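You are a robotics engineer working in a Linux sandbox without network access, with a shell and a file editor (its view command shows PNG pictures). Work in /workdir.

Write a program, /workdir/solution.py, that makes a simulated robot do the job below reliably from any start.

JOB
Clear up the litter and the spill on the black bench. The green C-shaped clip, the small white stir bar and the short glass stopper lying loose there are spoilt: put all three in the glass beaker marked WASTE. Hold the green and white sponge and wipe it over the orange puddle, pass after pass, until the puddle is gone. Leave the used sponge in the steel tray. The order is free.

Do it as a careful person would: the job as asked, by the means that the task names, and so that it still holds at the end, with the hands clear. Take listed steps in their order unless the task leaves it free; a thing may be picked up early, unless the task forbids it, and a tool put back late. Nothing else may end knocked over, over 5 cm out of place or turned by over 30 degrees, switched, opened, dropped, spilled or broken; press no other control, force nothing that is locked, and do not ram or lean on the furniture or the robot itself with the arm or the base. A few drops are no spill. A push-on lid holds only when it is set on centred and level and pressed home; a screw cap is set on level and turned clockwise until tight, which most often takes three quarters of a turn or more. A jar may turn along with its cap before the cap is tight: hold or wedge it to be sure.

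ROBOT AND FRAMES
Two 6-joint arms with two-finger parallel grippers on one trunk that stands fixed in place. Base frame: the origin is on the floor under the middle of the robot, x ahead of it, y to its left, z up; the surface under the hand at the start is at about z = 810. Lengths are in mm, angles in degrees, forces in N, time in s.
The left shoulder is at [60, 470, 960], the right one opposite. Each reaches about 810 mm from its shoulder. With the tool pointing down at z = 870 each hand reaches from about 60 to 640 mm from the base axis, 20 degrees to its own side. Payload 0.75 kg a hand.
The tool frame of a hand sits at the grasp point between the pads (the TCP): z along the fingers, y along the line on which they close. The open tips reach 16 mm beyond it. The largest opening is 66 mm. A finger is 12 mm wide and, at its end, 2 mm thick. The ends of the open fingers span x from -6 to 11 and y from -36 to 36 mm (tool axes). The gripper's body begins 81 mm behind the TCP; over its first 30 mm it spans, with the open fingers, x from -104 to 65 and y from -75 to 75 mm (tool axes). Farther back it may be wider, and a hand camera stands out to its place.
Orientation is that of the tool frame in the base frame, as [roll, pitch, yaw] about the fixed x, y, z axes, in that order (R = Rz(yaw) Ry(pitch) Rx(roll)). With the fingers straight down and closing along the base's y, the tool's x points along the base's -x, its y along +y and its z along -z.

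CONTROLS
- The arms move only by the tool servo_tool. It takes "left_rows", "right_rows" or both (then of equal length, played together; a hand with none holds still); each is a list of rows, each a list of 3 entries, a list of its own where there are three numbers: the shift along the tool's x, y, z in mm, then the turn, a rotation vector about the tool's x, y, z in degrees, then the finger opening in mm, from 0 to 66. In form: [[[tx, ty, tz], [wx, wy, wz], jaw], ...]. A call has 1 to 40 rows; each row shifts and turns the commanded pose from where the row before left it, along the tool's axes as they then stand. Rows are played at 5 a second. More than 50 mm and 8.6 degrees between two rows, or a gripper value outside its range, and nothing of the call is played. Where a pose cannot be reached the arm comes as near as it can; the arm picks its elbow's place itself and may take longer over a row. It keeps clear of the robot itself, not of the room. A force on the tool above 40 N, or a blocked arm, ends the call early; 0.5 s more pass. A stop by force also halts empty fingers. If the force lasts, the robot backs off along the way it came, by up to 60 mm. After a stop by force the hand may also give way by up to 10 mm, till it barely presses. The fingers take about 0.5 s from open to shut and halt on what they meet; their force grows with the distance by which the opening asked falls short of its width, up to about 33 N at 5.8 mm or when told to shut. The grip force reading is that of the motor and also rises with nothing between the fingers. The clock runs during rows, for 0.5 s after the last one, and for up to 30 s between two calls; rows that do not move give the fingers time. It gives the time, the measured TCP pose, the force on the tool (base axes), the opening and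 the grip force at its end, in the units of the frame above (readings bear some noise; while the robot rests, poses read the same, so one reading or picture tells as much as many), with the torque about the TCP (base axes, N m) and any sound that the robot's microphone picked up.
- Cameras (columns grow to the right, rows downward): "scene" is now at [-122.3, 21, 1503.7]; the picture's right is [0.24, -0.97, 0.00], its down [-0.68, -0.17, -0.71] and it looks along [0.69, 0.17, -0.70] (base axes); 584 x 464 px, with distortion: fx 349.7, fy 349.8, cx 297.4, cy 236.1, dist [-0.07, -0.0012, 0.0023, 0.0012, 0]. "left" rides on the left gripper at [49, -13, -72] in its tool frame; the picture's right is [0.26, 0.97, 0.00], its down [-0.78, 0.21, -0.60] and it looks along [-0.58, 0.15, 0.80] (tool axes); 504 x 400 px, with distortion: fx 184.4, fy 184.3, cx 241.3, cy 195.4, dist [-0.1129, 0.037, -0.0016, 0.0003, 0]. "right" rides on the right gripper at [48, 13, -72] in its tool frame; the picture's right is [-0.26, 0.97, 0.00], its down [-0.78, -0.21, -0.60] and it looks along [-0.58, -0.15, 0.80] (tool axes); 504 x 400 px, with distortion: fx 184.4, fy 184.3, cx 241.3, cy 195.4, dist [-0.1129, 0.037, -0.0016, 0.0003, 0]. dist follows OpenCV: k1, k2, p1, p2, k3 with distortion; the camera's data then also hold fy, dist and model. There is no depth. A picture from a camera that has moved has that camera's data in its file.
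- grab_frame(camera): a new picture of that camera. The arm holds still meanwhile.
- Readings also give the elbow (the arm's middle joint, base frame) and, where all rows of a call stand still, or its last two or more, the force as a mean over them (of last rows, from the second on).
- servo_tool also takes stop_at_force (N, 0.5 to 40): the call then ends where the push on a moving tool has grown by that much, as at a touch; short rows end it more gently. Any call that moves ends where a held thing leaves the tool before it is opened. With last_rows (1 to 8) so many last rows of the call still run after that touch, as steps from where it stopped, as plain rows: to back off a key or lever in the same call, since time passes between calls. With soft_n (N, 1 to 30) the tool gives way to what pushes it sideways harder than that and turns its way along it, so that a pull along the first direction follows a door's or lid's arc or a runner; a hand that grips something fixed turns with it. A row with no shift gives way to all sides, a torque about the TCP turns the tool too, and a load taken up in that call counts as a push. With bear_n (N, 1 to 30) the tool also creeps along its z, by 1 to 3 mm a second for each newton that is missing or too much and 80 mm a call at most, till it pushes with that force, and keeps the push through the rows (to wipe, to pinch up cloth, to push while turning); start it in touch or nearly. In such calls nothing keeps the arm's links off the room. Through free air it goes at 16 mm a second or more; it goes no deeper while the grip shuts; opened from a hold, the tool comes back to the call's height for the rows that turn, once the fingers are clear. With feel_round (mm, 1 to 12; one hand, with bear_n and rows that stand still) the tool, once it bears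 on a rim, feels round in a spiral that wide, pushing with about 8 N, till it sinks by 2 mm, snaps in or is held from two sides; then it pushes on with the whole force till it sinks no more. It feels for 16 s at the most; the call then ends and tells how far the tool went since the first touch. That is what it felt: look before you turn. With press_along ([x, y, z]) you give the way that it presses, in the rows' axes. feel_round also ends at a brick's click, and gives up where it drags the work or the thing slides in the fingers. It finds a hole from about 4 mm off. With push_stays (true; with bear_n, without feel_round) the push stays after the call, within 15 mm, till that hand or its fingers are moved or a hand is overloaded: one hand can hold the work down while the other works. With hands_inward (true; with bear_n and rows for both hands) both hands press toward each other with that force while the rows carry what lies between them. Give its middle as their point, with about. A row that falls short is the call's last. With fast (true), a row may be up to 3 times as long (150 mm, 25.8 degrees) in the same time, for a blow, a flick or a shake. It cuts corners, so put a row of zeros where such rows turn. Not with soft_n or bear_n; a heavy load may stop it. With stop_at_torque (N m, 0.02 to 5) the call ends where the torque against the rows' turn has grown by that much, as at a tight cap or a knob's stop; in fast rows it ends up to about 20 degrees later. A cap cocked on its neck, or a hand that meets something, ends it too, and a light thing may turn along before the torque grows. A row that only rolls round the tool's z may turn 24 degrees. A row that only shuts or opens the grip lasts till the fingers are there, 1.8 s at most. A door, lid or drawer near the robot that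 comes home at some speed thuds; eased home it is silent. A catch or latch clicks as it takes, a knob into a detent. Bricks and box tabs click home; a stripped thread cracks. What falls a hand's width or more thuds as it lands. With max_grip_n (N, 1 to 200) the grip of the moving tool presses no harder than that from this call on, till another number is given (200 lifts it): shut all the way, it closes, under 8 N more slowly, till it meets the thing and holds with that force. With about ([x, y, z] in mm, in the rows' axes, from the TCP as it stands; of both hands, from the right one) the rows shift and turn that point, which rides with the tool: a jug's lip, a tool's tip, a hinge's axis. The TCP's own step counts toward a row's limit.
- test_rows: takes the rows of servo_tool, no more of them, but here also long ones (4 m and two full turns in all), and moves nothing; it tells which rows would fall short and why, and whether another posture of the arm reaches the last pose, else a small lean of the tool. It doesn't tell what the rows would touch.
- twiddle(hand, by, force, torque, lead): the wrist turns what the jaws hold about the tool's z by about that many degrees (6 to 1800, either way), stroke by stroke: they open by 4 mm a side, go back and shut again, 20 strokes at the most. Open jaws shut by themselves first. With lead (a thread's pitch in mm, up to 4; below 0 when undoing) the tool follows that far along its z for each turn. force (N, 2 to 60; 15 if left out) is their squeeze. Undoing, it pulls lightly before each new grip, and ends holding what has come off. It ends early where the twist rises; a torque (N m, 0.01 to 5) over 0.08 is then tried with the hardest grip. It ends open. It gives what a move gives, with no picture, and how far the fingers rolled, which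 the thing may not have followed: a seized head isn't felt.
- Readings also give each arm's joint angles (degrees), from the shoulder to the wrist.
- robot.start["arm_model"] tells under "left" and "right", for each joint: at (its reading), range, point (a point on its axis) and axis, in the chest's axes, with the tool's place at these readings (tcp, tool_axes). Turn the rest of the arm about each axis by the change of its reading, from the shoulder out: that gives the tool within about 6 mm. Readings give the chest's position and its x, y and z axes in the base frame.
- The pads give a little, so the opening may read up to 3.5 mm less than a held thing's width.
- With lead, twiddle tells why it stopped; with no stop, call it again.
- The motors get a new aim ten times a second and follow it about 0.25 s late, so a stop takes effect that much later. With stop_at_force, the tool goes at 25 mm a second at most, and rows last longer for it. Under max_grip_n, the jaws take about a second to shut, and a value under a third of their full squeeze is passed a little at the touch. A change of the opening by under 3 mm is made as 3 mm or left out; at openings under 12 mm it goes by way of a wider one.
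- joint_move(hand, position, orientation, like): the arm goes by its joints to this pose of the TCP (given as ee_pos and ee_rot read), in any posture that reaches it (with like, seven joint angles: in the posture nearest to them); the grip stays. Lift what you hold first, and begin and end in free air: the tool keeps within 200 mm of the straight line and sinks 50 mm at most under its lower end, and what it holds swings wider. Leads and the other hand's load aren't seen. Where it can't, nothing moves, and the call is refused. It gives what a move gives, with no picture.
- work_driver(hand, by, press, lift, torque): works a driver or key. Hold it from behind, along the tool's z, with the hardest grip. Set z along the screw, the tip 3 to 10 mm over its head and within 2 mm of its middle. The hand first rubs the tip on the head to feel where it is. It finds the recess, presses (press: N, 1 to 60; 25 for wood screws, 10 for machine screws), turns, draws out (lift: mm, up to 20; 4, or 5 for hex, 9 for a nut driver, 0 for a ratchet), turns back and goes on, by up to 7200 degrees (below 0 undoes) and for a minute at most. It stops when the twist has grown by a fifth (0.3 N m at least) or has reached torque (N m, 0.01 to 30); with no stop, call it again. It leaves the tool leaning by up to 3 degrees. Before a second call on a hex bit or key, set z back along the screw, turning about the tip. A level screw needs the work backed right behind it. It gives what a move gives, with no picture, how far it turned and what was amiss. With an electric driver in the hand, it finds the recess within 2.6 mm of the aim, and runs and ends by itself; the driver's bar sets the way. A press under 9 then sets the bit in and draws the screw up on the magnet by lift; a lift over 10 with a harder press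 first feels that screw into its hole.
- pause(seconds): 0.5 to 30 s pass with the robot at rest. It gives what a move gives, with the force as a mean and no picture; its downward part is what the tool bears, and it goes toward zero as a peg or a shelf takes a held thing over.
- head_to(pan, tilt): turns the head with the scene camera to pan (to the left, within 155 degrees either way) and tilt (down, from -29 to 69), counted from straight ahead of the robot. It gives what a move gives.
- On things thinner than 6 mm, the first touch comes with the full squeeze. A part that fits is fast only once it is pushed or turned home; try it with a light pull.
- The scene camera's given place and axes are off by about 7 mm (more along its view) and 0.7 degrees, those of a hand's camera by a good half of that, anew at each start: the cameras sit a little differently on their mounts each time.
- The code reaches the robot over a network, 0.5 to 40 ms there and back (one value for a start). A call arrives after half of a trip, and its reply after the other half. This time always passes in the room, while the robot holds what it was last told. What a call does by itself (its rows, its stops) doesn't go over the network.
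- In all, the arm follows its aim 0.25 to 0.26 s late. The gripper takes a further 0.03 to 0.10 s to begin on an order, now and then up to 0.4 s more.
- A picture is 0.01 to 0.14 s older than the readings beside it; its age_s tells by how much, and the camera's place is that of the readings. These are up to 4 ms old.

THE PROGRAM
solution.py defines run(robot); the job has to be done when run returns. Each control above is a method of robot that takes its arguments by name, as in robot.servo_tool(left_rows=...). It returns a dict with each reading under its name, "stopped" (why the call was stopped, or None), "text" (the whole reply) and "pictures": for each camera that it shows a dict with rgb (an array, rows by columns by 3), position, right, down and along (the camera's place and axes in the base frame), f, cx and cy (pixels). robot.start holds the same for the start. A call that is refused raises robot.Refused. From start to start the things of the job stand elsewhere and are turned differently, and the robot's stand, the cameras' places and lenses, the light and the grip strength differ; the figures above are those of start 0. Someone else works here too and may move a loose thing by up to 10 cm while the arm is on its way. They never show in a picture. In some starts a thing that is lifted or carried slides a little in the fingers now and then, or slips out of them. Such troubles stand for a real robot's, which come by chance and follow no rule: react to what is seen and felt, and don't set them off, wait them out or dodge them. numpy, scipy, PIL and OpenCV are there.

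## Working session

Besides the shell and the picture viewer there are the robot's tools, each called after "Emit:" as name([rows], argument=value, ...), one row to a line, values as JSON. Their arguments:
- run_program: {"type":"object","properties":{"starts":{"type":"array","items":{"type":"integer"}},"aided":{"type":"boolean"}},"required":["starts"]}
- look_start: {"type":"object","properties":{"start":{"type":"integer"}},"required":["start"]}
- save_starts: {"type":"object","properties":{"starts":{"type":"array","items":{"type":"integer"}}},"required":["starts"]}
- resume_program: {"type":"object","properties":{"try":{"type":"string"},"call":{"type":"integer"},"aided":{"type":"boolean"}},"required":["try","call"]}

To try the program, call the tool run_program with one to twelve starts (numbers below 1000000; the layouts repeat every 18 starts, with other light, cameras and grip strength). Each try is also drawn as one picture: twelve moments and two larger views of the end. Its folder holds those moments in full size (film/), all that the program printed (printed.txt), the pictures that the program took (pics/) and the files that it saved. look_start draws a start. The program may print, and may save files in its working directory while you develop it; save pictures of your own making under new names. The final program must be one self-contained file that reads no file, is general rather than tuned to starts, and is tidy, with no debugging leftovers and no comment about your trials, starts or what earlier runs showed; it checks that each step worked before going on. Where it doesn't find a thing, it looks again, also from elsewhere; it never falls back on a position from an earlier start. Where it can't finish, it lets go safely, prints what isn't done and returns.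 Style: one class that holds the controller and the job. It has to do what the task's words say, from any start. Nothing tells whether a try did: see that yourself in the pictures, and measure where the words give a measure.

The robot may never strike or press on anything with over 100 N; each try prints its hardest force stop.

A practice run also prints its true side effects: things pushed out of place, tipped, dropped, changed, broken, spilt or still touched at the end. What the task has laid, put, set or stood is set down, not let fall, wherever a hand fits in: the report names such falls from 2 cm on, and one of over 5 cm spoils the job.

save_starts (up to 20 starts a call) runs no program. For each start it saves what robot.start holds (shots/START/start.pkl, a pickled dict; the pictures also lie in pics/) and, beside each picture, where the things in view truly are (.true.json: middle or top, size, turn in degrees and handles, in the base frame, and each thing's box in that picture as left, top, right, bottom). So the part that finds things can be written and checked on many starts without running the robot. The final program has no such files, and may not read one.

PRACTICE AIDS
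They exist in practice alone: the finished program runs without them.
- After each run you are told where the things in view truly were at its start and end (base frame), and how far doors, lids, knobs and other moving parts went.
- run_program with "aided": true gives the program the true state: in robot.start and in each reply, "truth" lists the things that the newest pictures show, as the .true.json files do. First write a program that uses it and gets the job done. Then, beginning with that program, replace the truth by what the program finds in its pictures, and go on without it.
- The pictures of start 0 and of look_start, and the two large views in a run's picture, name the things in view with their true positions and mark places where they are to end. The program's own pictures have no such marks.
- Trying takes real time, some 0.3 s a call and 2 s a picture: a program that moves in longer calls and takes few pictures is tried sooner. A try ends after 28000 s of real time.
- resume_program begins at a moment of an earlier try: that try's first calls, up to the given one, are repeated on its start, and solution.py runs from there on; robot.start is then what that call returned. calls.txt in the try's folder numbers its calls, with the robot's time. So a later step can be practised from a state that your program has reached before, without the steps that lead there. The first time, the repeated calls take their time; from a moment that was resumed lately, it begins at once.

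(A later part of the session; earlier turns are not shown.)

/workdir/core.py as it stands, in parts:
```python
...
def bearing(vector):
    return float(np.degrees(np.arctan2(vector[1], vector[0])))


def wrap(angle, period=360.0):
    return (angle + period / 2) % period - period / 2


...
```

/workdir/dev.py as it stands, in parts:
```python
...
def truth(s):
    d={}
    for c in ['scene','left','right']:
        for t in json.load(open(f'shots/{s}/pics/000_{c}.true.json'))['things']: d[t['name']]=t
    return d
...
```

```bash
cd /workdir && cat errmodel.py && echo ------- && cat errfit.py && echo ------- && cat probe_lib.py && echo ------ && cat dev.py && echo ----- && cat t_scene.py
```

```text
from dev import *
from probe_lib import pose
NAMES={'joint clip':'clip','stir bar':'stir bar','glass stopper':'stopper','sponge':'sponge'}
def finger_model(w):
    P=[];D=[]
    for s in(-1,1):
        for a,b,n in FINGER_EDGES:
            a,b=[(np.array(e,float)+[0,w/2,0])*[1,s,1] for e in(a,b)]
            for f in (np.arange(n)+.5)/n: P.append(a+f*(b-a));D.append(s*(b-a))
    return np.array(P),np.array(D)
def mount(pics):
    vs=[]
    for p,rd in pics:
        v=make_view(p);t,R=pose(rd,'left');v.position=R.T@(v.position-t);v.axes=R.T@v.axes
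        vs.append((v,*finger_model(rd['left_width']),gaussian_filter(v.rgb.mean(2),.6)))
    t0,R0=vs[0][0].position.copy(),vs[0][0].axes.copy();x=np.zeros(6)
    def setp(v,x): v.position=t0+x[:3];v.axes=turn(x[3:])@R0;return v
    for rng in(22,12,6,3):
        obs=[]
        for v,P,D,g in vs:
            u=project(setp(v,x),P);d=project(v,P+D*.01)-u;n=np.c_[d[:,1],-d[:,0]];n/=np.linalg.norm(n,axis=1)[:,None]
            k=np.arange(-rng,rng,.25);q=u[:,None]+n[:,None]*k[:,None]
            gr=np.gradient(map_coordinates(g,[q[...,1],q[...,0]],order=1),axis=1)
            obs.append((v,P,u+n*k[gr.argmax(1)][:,None],n,gr.max(1)>3))
        x=least_squares(lambda x:np.concatenate([((project(setp(v,x),P)-q)*n).sum(1)[ok]/.4 for v,P,q,n,ok in obs]+[x/[3,3,3,.3,.3,.3]]),x,loss='soft_l1').x
    return t0+x[:3],turn(x[3:])@R0
if __name__=='__main__':
  out={}
  for run in ['005_start1','005_start3','005_start7','005_start8']:
    log=pickle.load(open(f'runs/{run}/log.pkl','rb'))
    tm,Rm=mount([(r['pictures']['left'],r['reading']) for tag,r,c in log if tag=='cal'])
    T={t['name']:t for t in log[0][1]['truth']}
    obs=[];pud=None
    for k,(tag,r,c) in enumerate(log):
        if not isinstance(c,str) or tag=='cal':continue
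        v=make_view(r['pictures'][c])
        for t in r['truth']: T[t['name']]=t
        if c=='scene':
            if pud is None: pud=max(find_puddle(v,(220,-50),(600,450)),key=lambda b:b.area).middle
            continue
        t,R=pose(r['reading'],'left');v.position=t+R@tm;v.axes=R@Rm
        for s in(-1,1):
            cv2.fillConvexPoly(v.free,cv2.convexHull(project(v,finger_points(r['reading']['left_width'],s)@R.T+t).astype(np.int32)),0)
        for n,m in NAMES.items():
            if tag in('held','beaker') and m=='clip':continue
            c0=np.array(T[n]['centre'][:2]);h=95 if m=='sponge' else 60
            f=[f for f in find_things(v,m,c0-h,c0+h) if f.whole and f.misfit<1.6 and abs(f.grown)<3.5 and f.grain<2.2]
            if f:
                f=min(f,key=lambda f:np.linalg.norm(f.xy-c0));z=BENCH+LEVELS[m]
                obs.append((k,tag,m,np.r_[c0,z],(np.r_[f.xy,z]-v.position)@v.axes,r['reading'],f))
        b=[b for b in find_puddle(v,pud-90,pud+90) if b.area>1500 and not b.cut.any()]
        if b and np.linalg.norm(np.r_[pud,BENCH]-v.position)<400: obs.append((k,tag,'puddle',np.r_[pud,BENCH+.5],(np.r_[b[0].middle,BENCH+.5]-v.position)@v.axes,r['reading'],None))
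    print(run,tm,len(obs))
    for m in NAMES.values():
        o=[x for x in obs if x[2]==m]; print('  ',m,len(o),'grown',np.median([x[6].grown for x in o]).round(2),'misfit',np.median([x[6].misfit for x in o]).round(2))
    out[run]=(obs,tm,Rm,log[0][1]['arm_model']['left'])
  pickle.dump(out,open('my/obs.pkl','wb'))
-------
from dev import *
from probe_lib import pose
out=pickle.load(open('my/obs.pkl','rb'))
J=[0,1,3,4,5,6]
def chain(am,q):
    R=np.eye(3);t=np.zeros(3);ax=[];pt=[]
    for j in J:
        a=np.array(am['axis'][j]);p=np.array(am['point'][j])+[0,0,960]
        ax.append(R@a);pt.append(R@p+t)
        Q=turn(a*(q[j]-am['at'][j]));t=t+R@(p-Q@p);R=R@Q
    return np.array(ax),np.array(pt)
def true_pose(model,x,rd,am):
    t,R=pose(rd,'left');ax,pt=chain(am,rd['left_joint angles'])
    w=np.zeros(3);d=np.zeros(3);i=0
    if 'J' in model: w=w+x[i:i+6]@ax;d=d+np.radians(x[i:i+6])@np.cross(ax,t-pt);i+=6
    if 'j' in model: w=w+x[i:i+6]@ax;i+=6
    if 'R' in model: w=w+R@x[i:i+3];i+=3
    if 'T' in model: d=d+R@x[i:i+3]*3;i+=3
    if 'W' in model: w=w+x[i:i+3];i+=3
    if 'B' in model: d=d+x[i:i+3]*3;i+=3
    if 'G' in model:
        g=np.radians(0)+np.einsum('ij,ij->i',ax,np.cross(t+R@[0,0,-100]-pt,[0,0,-1]))[[1,2,4]]/300*x[i:i+3];i+=3
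        w=w+g@ax[[1,2,4]];d=d+np.radians(g)@np.cross(ax,t-pt)[[1,2,4]]
    return t+d,turn(w)@R
N=dict(J=6,j=6,R=3,T=3,W=3,B=3,G=3)
if __name__=='__main__':
 for run,(obs,tm,Rm,am) in out.items():
  for model in ['RT','WB','J','jB','RWTB','JT','JB','JG','JRT','JRTBG']:
    n=sum(N[c] for c in model)
    def res(x,prior=True):
        o=[];cache={}
        for k,tag,m,X,d,rd,f in obs:
            if k not in cache: cache[k]=true_pose(model,x,rd,am)
            t,R=cache[k]
            if m=='puddle':X=X+np.r_[x[n:],0]
            c=(R@Rm).T@(X-t-R@tm); o.append((c/np.linalg.norm(c)-d/np.linalg.norm(d))*np.linalg.norm(c))
        return np.r_[np.ravel(o),x/6] if prior else np.array(o)
    s=least_squares(res,np.zeros(n+2),loss='soft_l1');e=np.linalg.norm(res(s.x,False),axis=1)
    print(run[-6:],model.ljust(6),'med %.2f p90 %.2f'%(np.median(e),np.percentile(e,90)),s.x[:n])
-------
import numpy as np, pickle
from scipy.spatial.transform import Rotation as Rot
LOG=open('log.txt','w')
def pose(r,h):
    return np.array(r[h+'_ee_pos'],float), Rot.from_euler('xyz',r[h+'_ee_rot'],degrees=True).as_matrix()
def rows_to(p,R,p1,R1,jaw,step=40,ang=7):
    rv=Rot.from_matrix(R.T@R1).as_rotvec()
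    n=int(max(1,np.ceil(np.linalg.norm(p1-p)/step),np.ceil(np.degrees(np.linalg.norm(rv))/ang)))
    out=[];Rc=R
    for i in range(n):
        out.append([(Rc.T@(p1-p)/n).tolist(),np.degrees(rv/n).tolist(),float(jaw)])
        Rc=Rc@Rot.from_rotvec(rv/n).as_matrix()
    return out
def down(yaw,lean=0): return (Rot.from_euler('z',yaw,degrees=True)*Rot.from_euler('y',-lean,degrees=True)*Rot.from_euler('xyz',[180,0,180],degrees=True)).as_matrix()
class P:
    def __init__(s,robot):
        s.robot=robot; s.r=robot.start; s.log=[('start',robot.start,None)]
        s.cmd={h:pose(s.r,h) for h in('left','right')}; s.jaw={'left':66,'right':66}
    def go(s,p,R,jaw=None,h='left',hold=0,step=40,ang=7,tag='go',**kw):
        if jaw is not None: s.jaw[h]=jaw
        p=np.array(p,float)
        rows=rows_to(*s.cmd[h],p,R,s.jaw[h],step,ang)+[[[0,0,0],[0,0,0],float(s.jaw[h])]]*hold
        for i in range(0,len(rows),40):
            s.r=s.robot.servo_tool(**{h+'_rows':rows[i:i+40]},**kw)
        s.cmd[h]=(p,R)
        m,Rm=pose(s.r,h)
        print(file=LOG,*(tag,'t',s.r['t'],'cmd',p.round(1),'err',(m-p).round(1),'rot',Rot.from_matrix(Rm@R.T).as_rotvec(degrees=True).round(1),'F',s.r[h+'_force'],'w',s.r[h+'_width'],s.r[h+'_finger_force'],s.r['stopped']),flush=True)
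        s.log.append((tag,s.r,s.cmd[h]))
        return s.r
    def pic(s,cam,tag='pic'):
        r=s.robot.grab_frame(camera=cam); r['reading']=s.r
        s.log.append((tag,r,cam)); return r
    def save(s): pickle.dump(s.log,open('log.pkl','wb'))
------
from core import *
import pickle, json, glob
np.set_printoptions(suppress=True,linewidth=220,precision=1)
def truth(s):
    d={}
    for c in ['scene','left','right']:
        for t in json.load(open(f'shots/{s}/pics/000_{c}.true.json'))['things']: d[t['name']]=t
    return d
def show(im,name='my/m.png'): cv2.imwrite(name,np.clip(im,0,255).astype('u1')[...,::-1] if im.ndim==3 else im)
-----
from dev import *
import time,sys
N={'joint clip':'clip','stir bar':'stir bar','glass stopper':'stopper','sponge':'sponge'}
stat={}
for s in range(38):
    st=pickle.load(open(f'shots/{s}/start.pkl','rb'));T=truth(s)
    v=make_view(st['pictures']['scene'])
    for n,m in list(N.items())+[('steel tray','tray'),('waste beaker','beaker')]:
        c=np.array(T[n].get('centre',T[n].get('top'))[:2]);t0=time.time()
        if m=='tray':F=find_tray(v,(150,-450),(650,250))
        elif m=='beaker':F=find_beaker(v,(260,0),(720,550))
        else:F=find_things(v,m,(200,-300),(700,600))
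        d=stat.setdefault(m,dict(ok=[],bad=[],miss=[],t=0));d['t']+=(time.time()-t0)/38
        hit=False
        for f in F:
            e=np.linalg.norm(f.xy-c)
            row=[s,e,f.grown]+([f.score,f.share] if m=='beaker' else [f.misfit,f.area])+[getattr(f,'peak',0),*f.xy]
            if e<32 and not hit: d['ok'].append(row);hit=True
            else:d['bad'].append(row)
        if not hit:d['miss'].append(s)
np.set_printoptions(precision=2)
for m,d in stat.items():
    o=np.array(d['ok']);print(m,'miss',d['miss'],'t',round(d['t'],2),'false',len(d['bad']));print('  min',o.min(0)[1:6],'med',np.median(o,0)[1:6],'max',o.max(0)[1:6])
    b=np.array(d['bad'])
    if len(b):
        key=-b[:,3] if m=='beaker' else np.abs(b[:,2]-np.median(o[:,2]))/2+b[:,3]
        print(b[np.argsort(key)[:4]])
        if m=='beaker':print(o[np.argsort(o[:,3])[:4]])
```

View /workdir/start0/pics/000_scene.png

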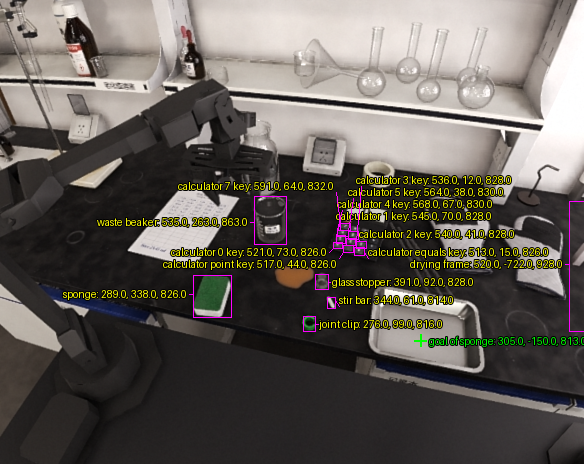

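```bash
cd /workdir && cat p4.py; cat runs/005_start1/log.txt | cut -c1-200; python3 -c "
from dev import *
st=pickle.load(open('shots/0/start.pkl','rb'))
print(st.keys())
print(st['arm_model']['left'])
for s in range(18):
    T=truth(s)
    print(s,' '.join('%s(%d,%d,%d)'%(n.split()[-1],*T[n].get('centre',T[n].get('top'))[:2],T[n].get('turn',T[n].get('yaw',0)) or 0) for n in ['joint clip','stir bar','glass stopper','sponge','waste beaker','steel tray']))
print(truth(0))
"
```

```text
def run(robot):
    a=P(robot)
    T={t['name']:t for t in robot.start['truth']}
    if a.cmd['right'][0][1]>-300: a.go([300,-400,1150],down(0),h='right')
    robot.head_to(pan=12,tilt=50)
    a.go([300,450,1080],down(0,0)); a.pic('scene')
    for j in (66,40):
        a.go([400,300,1060],down(0,65),jaw=j,hold=3); a.pic('left','cal')
    a.go([380,220,1060],down(-20,0),jaw=66,hold=2); a.pic('left')
    a.go([400,180,1000],down(-70,0),hold=2); a.pic('left')
    a.go([400,220,1020],down(40,0),hold=2); a.pic('left')
    def az(c): return np.degrees(np.arctan2(c[1]-470,c[0]-60))
    for n in ('sponge','glass stopper','stir bar','joint clip'):
        c=np.array(T[n]['centre']); y=az(c)
        for z,o in ((1000,40),(930,30),(885,10)):
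            u=np.array([np.cos(np.radians(y)),np.sin(np.radians(y))])*o
            a.go([c[0]+u[0],c[1]+u[1],z],down(y,8 if np.hypot(c[0]-60,c[1]-470)>520 else 0),hold=2); a.pic('left',n)
        if n!='joint clip': a.go([c[0],c[1],1000],down(y))
    a.go([c[0],c[1],850],down(y),jaw=55,hold=2); a.pic('left',n)
    for z in (840,834,830,826,822,818,814):
        a.go([c[0],c[1],z],down(y),hold=2,tag='touch')
    a.pic('left',n)
    a.go([c[0],c[1],824],down(y),hold=2,tag='touch')
    a.go([c[0],c[1],824],down(y),jaw=0,hold=4,tag='shut',max_grip_n=12); a.pic('left','held')
    a.go([c[0],c[1],1000],down(y),hold=1); a.pic('left','held')
    c=np.array(T['waste beaker']['centre']); y=az(c)
    for z,o in ((1020,40),(1000,0),(960,0),(935,0)):
        u=np.array([np.cos(np.radians(y)),np.sin(np.radians(y))])*o
        a.go([c[0]+u[0],c[1]+u[1],z],down(y,8),hold=2); a.pic('left','beaker')
    a.go([c[0],c[1],935],down(y,8),jaw=40,hold=3); a.pic('left','beaker')
    a.go([c[0],c[1],1010],down(y,8),hold=1);a.go([c[0]+30,c[1],1010],down(y,12),jaw=66,hold=1); a.pic('left','beaker')
    a.go([300,450,1080],down(0,0)); a.pic('scene')
    a.save()
go t 2.7 cmd [ 300.  450. 1080.] err [ 1.9 -2.4 -0.1] rot [-0.1  0.4 -0.1] F [10.6, -0.9, 7.8] w 66.0 0.1 None
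go t 5.9 cmd [ 400.  300. 1060.] err [0.  0.  5.4] rot [-0.7 -0.7  0.1] F [2.2, 1.2, 6.2] w 66.0 0.0 None
go t 7.4 cmd [ 400.  300. 1060.] err [ 0.  -0.4  5.3] rot [-0.7 -0.9  0.2] F [1.3, 2.2, 5.1] w 40.0 0.1 None
go t 10.4 cmd [ 380.  220. 1060.] err [-1.4  1.8  0.6] rot [ 0.  -0.5  0.2] F [-12.9, 9.4, -7.3] w 66.0 0.1 None
go t 12.9 cmd [ 400.  180. 1000.] err [0.6 2.6 1.1] rot [ 0.2 -0.2  0.4] F [-11.1, 11.6, -4.9] w 66.0 0.1 None
go t 17.0 cmd [ 400.  220. 1020.] err [ 1.5 -4.4 -7.9] rot [ 0.8  0.7 -0.1] F [14.0, -10.9, 1.6] w 66.0 0.1 None
go t 20.4 cmd [ 295.1  264.7 1000. ] err [ 1.3 -1.  -4.7] rot [0.8 0.5 0.7] F [10.8, -8.3, 2.6] w 66.0 0.1 None
go t 21.7 cmd [287.6 271.3 930. ] err [ 0.8 -1.2  2.5] rot [-0.3 -0.8  0.5] F [0.3, -1.4, 7.8] w 66.0 0.1 None
go t 23.1 cmd [272.5 284.4 885. ] err [ 0.6 -1.2  1.2] rot [-0.4 -0.8  0.3] F [1.0, -1.7, 6.4] w 66.0 0.1 None
go t 24.2 cmd [ 265.  291. 1000.] err [ -1.2   3.3 -12.3] rot [0.9 0.6 0.3] F [-0.1, -1.4, -7.7] w 66.0 0.1 None
go t 26.7 cmd [ 453.   -22.3 1000. ] err [-22.4  45.8  -5.4] rot [1.7 0.9 1.5] F [-4.5, 6.3, 0.4] w 66.0 0.0 None
go t 28.1 cmd [446.7 -14.4 930. ] err [-23.2  45.4 -22.6] rot [2.7 1.7 1.4] F [19.1, -22.8, 0.6] w 66.0 0.1 None
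go t 29.5 cmd [434.2   1.2 885. ] err [-25.2  46.6 -21.1] rot [2.7 1.7 1.4] F [17.0, -18.8, -2.4] w 66.0 0.1 None
go t 30.6 cmd [ 428.    9. 1000.] err [-22.2  42.1   0.7] rot [1.  0.5 1.7] F [-18.2, 18.4, -7.7] w 66.0 0.0 None
go t 32.4 cmd [ 296.7   52.2 1000. ] err [-21.1  39.5 -10.4] rot [2.4 0.9 1.5] F [9.5, -17.2, 3.3] w 66.0 0.0 None
go t 33.7 cmd [291.8  60.9 930. ] err [-24.4  42.   -3. ] rot [1.7 0.5 1.5] F [6.6, -9.9, 1.4] w 66.0 0.0 None
go t 35.0 cmd [281.9  78.3 885. ] err [-23.7  40.9  -1.3] rot [1.4 0.4 1.5] F [5.2, -7.9, 0.9] w 66.0 0.1 None
go t 36.1 cmd [ 277.   87. 1000.] err [-27.   39.7 -13.2] rot [2.4 1.  1.5] F [0.8, -0.3, -6.9] w 66.0 0.0 None
go t 37.5 cmd [ 348.   109.8 1000. ] err [-29.   39.3  -0.2] rot [1.1 0.4 1.5] F [-9.9, 11.4, -5.8] w 66.0 0.1 None
go t 38.8 cmd [341.7 117.6 930. ] err [-27.3  38.2   7.7] rot [0.7 0.1 1.4] F [0.8, -2.6, 5.9] w 66.0 0.1 None
go t 40.1 cmd [329.2 133.2 885. ] err [-28.5  41.1   5.3] rot [0.9 0.3 1.5] F [2.4, -4.4, 5.2] w 66.0 0.1 None
go t 41.3 cmd [323. 141. 850.] err [-28.6  41.6   7. ] rot [ 0.7 -0.1  1.4] F [1.8, -0.7, 5.9] w 55.0 0.1 None
touch t 42.4 cmd [323. 141. 840.] err [-27.7  40.4   7.9] rot [ 0.7 -0.1  1.4] F [0.5, -1.2, 6.3] w 55.0 0.0 None
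touch t 43.5 cmd [323. 141. 834.] err [-28.   40.3   7. ] rot [ 0.7 -0.1  1.4] F [1.0, -1.7, 7.0] w 55.0 0.2 None
touch t 44.7 cmd [323. 141. 830.] err [-27.5  40.5   7.3] rot [ 0.7 -0.1  1.4] F [1.0, -1.5, 5.7] w 55.0 0.0 None
touch t 45.8 cmd [323. 141. 826.] err [-27.6  40.3   7.3] rot [ 0.8 -0.   1.4] F [-0.6, -0.3, 4.6] w 55.0 0.1 None
touch t 46.9 cmd [323. 141. 822.] err [-27.2  39.8   7.4] rot [ 0.6 -0.1  1.4] F [2.9, -2.8, 6.3] w 55.0 0.1 None
touch t 48.0 cmd [323. 141. 818.] err [-27.2  39.8  10.7] rot [ 0.6 -0.1  1.2] F [-2.7, 3.2, 18.6] w 54.8 0.1 None
touch t 49.1 cmd [323. 141. 814.] err [-27.   39.6  14.6] rot [ 0.5 -0.3  0.8] F [-2.6, 3.3, 27.9] w 54.8 0.0 None
touch t 50.3 cmd [323. 141. 824.] err [-27.2  39.9   4.8] rot [ 0.5 -0.2  1.2] F [-1.7, -0.3, 5.2] w 55.0 0.0 None
shut t 55.0 cmd [323. 141. 824.] err [-27.3  41.6   3.7] rot [0.7 0.1 1.4] F [-3.1, 1.9, 2.9] w 0.0 18.9 None
go t 56.7 cmd [ 323.  141. 1000.] err [-26.3  41.2  -9.4] rot [2.3 1.5 1.6] F [1.7, 0.4, -8.4] w 0.0 18.1 None
go t 59.1 cmd [ 477.8  323.8 1020. ] err [-34.7  40.1   6.2] rot [0.8 0.8 1.3] F [-13.9, 3.7, -4.4] w 0.0 18.6 None
go t 60.4 cmd [ 440.  337. 1000.] err [-31.9  38.4  -1.1] rot [1.1 1.6 1.4] F [13.5, -4.1, 2.3] w 0.0 18.6 None
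go t 61.5 cmd [440. 337. 960.] err [-32.2  41.7  10.2] rot [ 0.4 -0.   1.3] F [1.7, -2.0, 6.3] w 0.0 17.9 None
go t 62.7 cmd [440. 337. 935.] err [-31.6  41.2  10.9] rot [ 0.4 -0.   1.3] F [1.7, -0.8, 5.8] w 0.0 19.0 None
go t 64.2 cmd [440. 337. 935.] err [-31.8  41.4   8.8] rot [0.5 0.3 1.3] F [-3.1, 1.0, 2.5] w 40.0 0.1 None
go t 65.4 cmd [ 440.  337. 1010.] err [-31.   41.6  -4.5] rot [1.  2.1 1.3] F [1.0, 0.1, -8.3] w 40.0 0.1 None
go t 66.3 cmd [ 470.  337. 1010.] err [-33.9  42.7   5.3] rot [0.6 0.6 1.4] F [-12.3, 1.6, -3.5] w 66.0 0.1 None
go t 68.1 cmd [ 300.  450. 1080.] err [-28.9  35.7   5.2] rot [0.3 0.3 1.2] F [10.5, -0.2, 5.7] w 66.0 0.1 None
dict_keys(['stopped', 'text', 't', 'left_ee_pos', 'left_ee_rot', 'left_force', 'left_torque', 'left_width', 'left_finger_force', 'left_joint angles', 'left_elbow', 'right_ee_pos', 'right_ee_rot', 'right_force', 'right_torque', 'right_width', 'right_finger_force', 'right_joint angles', 'right_elbow', 'chest position', 'chest axes', 'head pan, tilt', 'pictures', 'arm_model'])
{'at': [38.12, -2.44, 0.0, 84.59, -0.07, 98.4, 38.03], 'range': [[-175.0, 175.0], [-104.0, 70.0], [0.0, 0.0], [2.0, 178.0], [-175.0, 175.0], [-105.0, 126.0], [-175.0, 175.0]], 'point': [[60.0, 470.0, -48.0], [60.0, 470.0, 0.0], [60.0, 470.0, 0.0], [96.8, 441.2, 302.3], [252.6, 318.9, 329.6], [330.6, 257.7, 343.2], [329.9, 258.4, 238.5]], 'axis': [[0.0, 0.0, -1.0], [0.6173, 0.7868, 0.0], [0.0, 0.0, 0.0], [0.6173, 0.7868, 0.0], [-0.7794, 0.6115, -0.1365], [0.6171, 0.7869, 0.0012], [0.0068, -0.0069, 1.0]], 'slides': [False, False, False, False, False, False, False], 'tcp': [329.3, 259.1, 143.5], 'tool_axes': [[-1.0, 0.0005, 0.006], [0.0005, 1.0, 0.0069], [-0.006, 0.0069, -1.0]]}
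0 clip(276,99,-74) bar(344,61,-145) stopper(391,92,96) sponge(289,338,0) beaker(535,263,-123) tray(305,-150,-90)
1 clip(323,141,-177) bar(277,87,111) stopper(428,9,-29) sponge(265,291,0) beaker(440,337,144) tray(305,-150,-90)
2 clip(296,166,41) bar(385,122,126) stopper(345,53,-156) sponge(275,258,0) beaker(575,268,-98) tray(305,-100,-90)
3 clip(406,120,-49) bar(382,48,78) stopper(266,63,14) sponge(282,221,0) beaker(412,356,179) tray(305,-100,-90)
4 clip(311,181,32) bar(361,93,-29) stopper(273,65,42) sponge(272,339,0) beaker(552,287,89) tray(305,-100,-90)
5 clip(302,129,57) bar(367,54,67) stopper(266,71,35) sponge(276,299,0) beaker(424,312,-42) tray(305,-150,-90)
6 clip(306,59,-98) bar(263,127,149) stopper(321,123,87) sponge(333,347,0) beaker(551,279,-156) tray(305,-150,-90)
7 clip(253,229,1) bar(307,174,3) stopper(308,2,132) sponge(301,345,0) beaker(497,290,85) tray(305,-150,-90)
8 clip(294,90,-147) bar(324,144,-69) stopper(425,72,-33) sponge(361,319,0) beaker(573,211,-140) tray(305,-150,-90)
9 clip(304,208,69) bar(371,134,126) stopper(452,83,-117) sponge(344,408,0) beaker(605,268,-18) tray(355,-100,-90)
10 clip(268,251,-167) bar(347,69,31) stopper(253,183,180) sponge(336,375,0) beaker(560,305,52) tray(305,-100,-90)
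11 clip(329,332,60) bar(417,132,-3) stopper(343,65,137) sponge(459,360,0) beaker(597,244,-37) tray(355,-100,-90)
12 clip(252,106,-178) bar(325,166,150) stopper(275,29,176) sponge(310,327,0) beaker(513,273,147) tray(305,-150,-90)
13 clip(315,107,94) bar(405,79,168) stopper(259,77,91) sponge(294,209,0) beaker(494,256,99) tray(305,-150,-90)
14 clip(278,258,111) bar(273,178,-22) stopper(425,69,150) sponge(341,342,0) beaker(480,337,31) tray(305,-100,-90)
15 clip(288,101,158) bar(377,23,-90) stopper(395,81,37) sponge(293,267,0) beaker(591,349,6) tray(305,-150,-90)
16 clip(324,237,-160) bar(417,29,134) stopper(322,11,58) sponge(418,298,0) beaker(579,238,1) tray(305,-150,-90)
17 clip(267,120,157) bar(426,35,-133) stopper(277,52,98) sponge(288,400,0) beaker(485,392,-98) tray(305,-100,-90)
{'joint clip': {'name': 'joint clip', 'centre': [276.0, 99.0, 816.0], 'size': [28.0, 30.0, 12.0], 'yaw': -74.0, 'tilt': 0, 'foot_top_z': [810.0, 822.0]}, 'waste beaker': {'name': 'waste beaker', 'centre': [535.0, 263.0, 863.0], 'size': [86.0, 82.0, 106.0], 'yaw': -123.0, 'tilt': 0, 'foot_top_z': [810.0, 916.0]}, 'stir bar': {'name': 'stir bar', 'centre': [344.0, 61.0, 814.0], 'size': [30.0, 8.0, 8.0], 'yaw': -145.0, 'tilt': 0, 'foot_top_z': [810.0, 818.0], 'box': [546, -32, 560, -7]}, 'glass stopper': {'name': 'glass stopper', 'centre': [391.0, 92.0, 828.0], 'size': [32.0, 32.0, 36.0], 'yaw': 96.0, 'tilt': 0, 'foot_top_z': [810.0, 846.0]}, 'sponge': {'name': 'sponge', 'centre': [289.0, 338.0, 826.0], 'corners': [[337.0, 314.0, 827.0], [330.0, 373.0, 813.0], [241.0, 362.0, 813.0], [248.0, 303.0, 813.0]], 'top_z': 842.0}, 'steel tray': {'name': 'steel tray', 'top': [305.0, -150.0, 813.0], 'size': [170.0, 110.0], 'yaw': -90.0}, 'drying frame': {'name': 'drying frame', 'centre': [520.0, -722.0, 928.0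], 'size': [320.0, 220.0, 236.0], 'yaw': -90.0, 'tilt': 0, 'foot_top_z': [810.0, 1046.0], 'box': [63, 150, 241, 307]}, 'calculator 0 key': {'name': 'calculator 0 key', 'centre': [521.0, 73.0, 826.0], 'handles': [[521.0, 73.0, 826.0]], 'moves': 'slides', 'axis': [0.09, -0.01, -1.0], 'now': -0.0, 'shut_open': [0.0, 2.0], 'box': [469, 105, 487, 116]}, 'calculator 1 key': {'name': 'calculator 1 key', 'centre': [545.0, 70.0, 828.0], 'handles': [[545.0, 70.0, 828.0]], 'moves': 'slides', 'axis': [0.09, -0.01, -1.0], 'now': -0.0, 'shut_open': [0.0, 2.0], 'box': [462, 116, 479, 127]}, 'calculator point key': {'name': 'calculator point key', 'centre': [517.0, 44.0, 826.0], 'handles': [[517.0, 44.0, 826.0]], 'moves': 'slides', 'axis': [0.09, -0.01, -1.0], 'now': -0.0, 'shut_open': [0.0, 2.0], 'box': [454, 109, 471, 119]}, 'calculator 2 key': {'name': 'calculator 2 key', 'centre': [540.0, 41.0, 828.0], 'handles': [[540.0, 41.0, 828.0]], 'moves': 'slides', 'axis': [0.09, -0.01, -1.0], 'now': -0.0, 'shut_open': [0.0, 2.0], 'box': [449, 120, 464, 129]}, 'calculator 4 key': {'name': 'calculator 4 key', 'centre': [568.0, 67.0, 830.0], 'handles': [[568.0, 67.0, 830.0]], 'moves': 'slides', 'axis': [0.09, -0.01, -1.0], 'now': -0.0, 'shut_open': [0.0, 2.0], 'box': [457, 127, 472, 136]}, 'calculator equals key': {'name': 'calculator equals key', 'centre': [513.0, 15.0, 826.0], 'handles': [[513.0, 15.0, 826.0]], 'moves': 'slides', 'axis': [0.09, -0.01, -1.0], 'now': -0.0, 'shut_open': [0.0, 2.0], 'box': [442, 112, 456, 122]}, 'calculator 5 key': {'name': 'calculator 5 key', 'centre': [564.0, 38.0, 830.0], 'handles': [[564.0, 38.0, 830.0]], 'moves': 'slides', 'axis': [0.09, -0.01, -1.0], 'now': -0.0, 'shut_open': [0.0, 2.0], 'box': [445, 130, 459, 139]}, 'calculator 3 key': {'name': 'calculator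 3 key', 'centre': [536.0, 12.0, 828.0], 'handles': [[536.0, 12.0, 828.0]], 'moves': 'slides', 'axis': [0.09, -0.01, -1.0], 'now': -0.0, 'shut_open': [0.0, 2.0], 'box': [437, 123, 451, 132]}, 'calculator 7 key': {'name': 'calculator 7 key', 'centre': [591.0, 64.0, 832.0], 'handles': [[591.0, 64.0, 832.0]], 'moves': 'slides', 'axis': [0.09, -0.01, -1.0], 'now': -0.0, 'shut_open': [0.0, 2.0], 'box': [452, 137, 466, 145]}}
```

```bash
cd /workdir && df -h . | tail -1; ls runs/005_start3/pics | head -8; head -12 runs/005_start3/calls.txt | cut -c1-160; python3 -c "
from dev import *
z=set();sp=[]
for s in range(38):
    T=truth(s);z.add(T['stir bar']['foot_top_z'][0])
    if s<18:
        c=np.array(T['sponge']['corners']);sp.append(round(wrap(bearing(c[0]-c[3]),180)))
print(z,sp)
for s in range(18):
    st=pickle.load(open(f'shots/{s}/start.pkl','rb'));print(s,st['left_ee_pos'],st['left_ee_rot'],st['right_ee_pos'],st['chest position'],st['head pan, tilt'])
"
```

```text
/dev/vda        252G  1.7G   80G   3% /
000_left.json
000_left.png
000_right.json
000_right.png
000_scene.json
000_scene.png
005_scene.json
005_scene.png
1 2.6 s servo_tool
2 3.7 s head_to
3 5.2 s servo_tool
4 5.3 s grab_frame
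5 8.4 s servo_tool
6 8.4 s grab_frame
7 10.0 s servo_tool
8 10.0 s grab_frame
9 12.9 s servo_tool
10 12.9 s grab_frame
11 15.5 s servo_tool
12 15.5 s grab_frame
{810.0} [7, 80, 15, 20, 85, 41, 10, 73, 56, 8, 1, 85, 1, 85, 69, 86, 87, 0]
0 [329.4, 259.1, 1103.5] [179.6, -0.3, -180.0] [300.1, -470.2, 1158.3] [-0.1, -0.1, 960.1] [13.9, 44.8]
1 [373.6, 300.0, 1103.2] [179.7, -0.6, 179.9] [300.4, -469.6, 1158.0] [-0.1, 0.1, 960.0] [-3.7, 50.8]
2 [405.2, 401.9, 1103.5] [179.8, -0.5, 180.0] [300.5, -469.9, 1158.3] [-0.1, -0.3, 959.9] [2.4, 42.0]
3 [318.9, 270.7, 1137.0] [179.7, -0.4, 179.9] [288.6, -29.4, 1101.4] [0.1, -0.3, 960.2] [17.7, 47.8]
4 [268.3, 321.3, 1165.1] [179.7, -0.4, 179.9] [300.6, -469.4, 1158.7] [-0.1, -0.1, 960.0] [2.1, 44.7]
5 [362.7, 395.2, 1134.1] [179.8, -0.4, 180.0] [288.1, -35.4, 1101.6] [-0.1, -0.0, 960.0] [1.8, 53.0]
6 [325.1, 383.4, 1103.9] [179.7, -0.5, 180.0] [300.3, -470.6, 1158.4] [0.3, 0.3, 960.0] [4.6, 42.5]
7 [300.8, 291.0, 1132.5] [179.8, -0.3, -180.0] [300.2, -470.2, 1158.1] [0.0, 0.0, 959.8] [16.5, 55.7]
8 [275.2, 223.4, 1144.5] [179.7, -0.3, 180.0] [300.5, -470.6, 1158.5] [-0.2, 0.0, 960.1] [15.9, 44.7]
9 [313.0, 278.3, 1162.2] [179.6, -0.4, 180.0] [300.5, -470.0, 1158.1] [0.1, 0.0, 960.0] [20.6, 49.7]
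10 [315.1, 427.5, 1103.8] [-180.0, -0.5, 179.9] [300.6, -469.6, 1158.1] [0.1, 0.1, 959.9] [11.2, 53.0]
11 [279.0, 344.9, 1158.6] [179.7, -0.5, 179.9] [300.7, -469.8, 1158.1] [-0.1, -0.1, 960.1] [7.8, 50.2]
12 [390.1, 372.6, 1103.2] [179.9, -0.6, -180.0] [300.4, -470.4, 1158.1] [0.2, 0.1, 959.9] [-1.6, 59.4]
13 [409.7, 390.9, 1103.0] [179.9, -0.6, 179.9] [288.6, -31.6, 1101.5] [-0.1, 0.1, 960.0] [12.8, 50.2]
14 [310.3, 319.2, 1141.7] [179.6, -0.3, 180.0] [300.4, -470.1, 1158.5] [0.1, 0.0, 960.1] [-2.1, 52.0]
15 [325.8, 263.5, 1103.7] [179.6, -0.4, 180.0] [300.3, -470.3, 1158.4] [-0.1, -0.1, 960.0] [-2.7, 53.9]
16 [328.6, 259.1, 1104.0] [179.7, -0.3, 179.9] [300.5, -470.3, 1158.7] [0.0, -0.0, 960.0] [11.8, 48.6]
17 [378.9, 427.9, 1137.8] [179.9, -0.6, 179.9] [300.5, -469.6, 1158.1] [-0.0, 0.0, 959.9] [20.7, 55.4]
```

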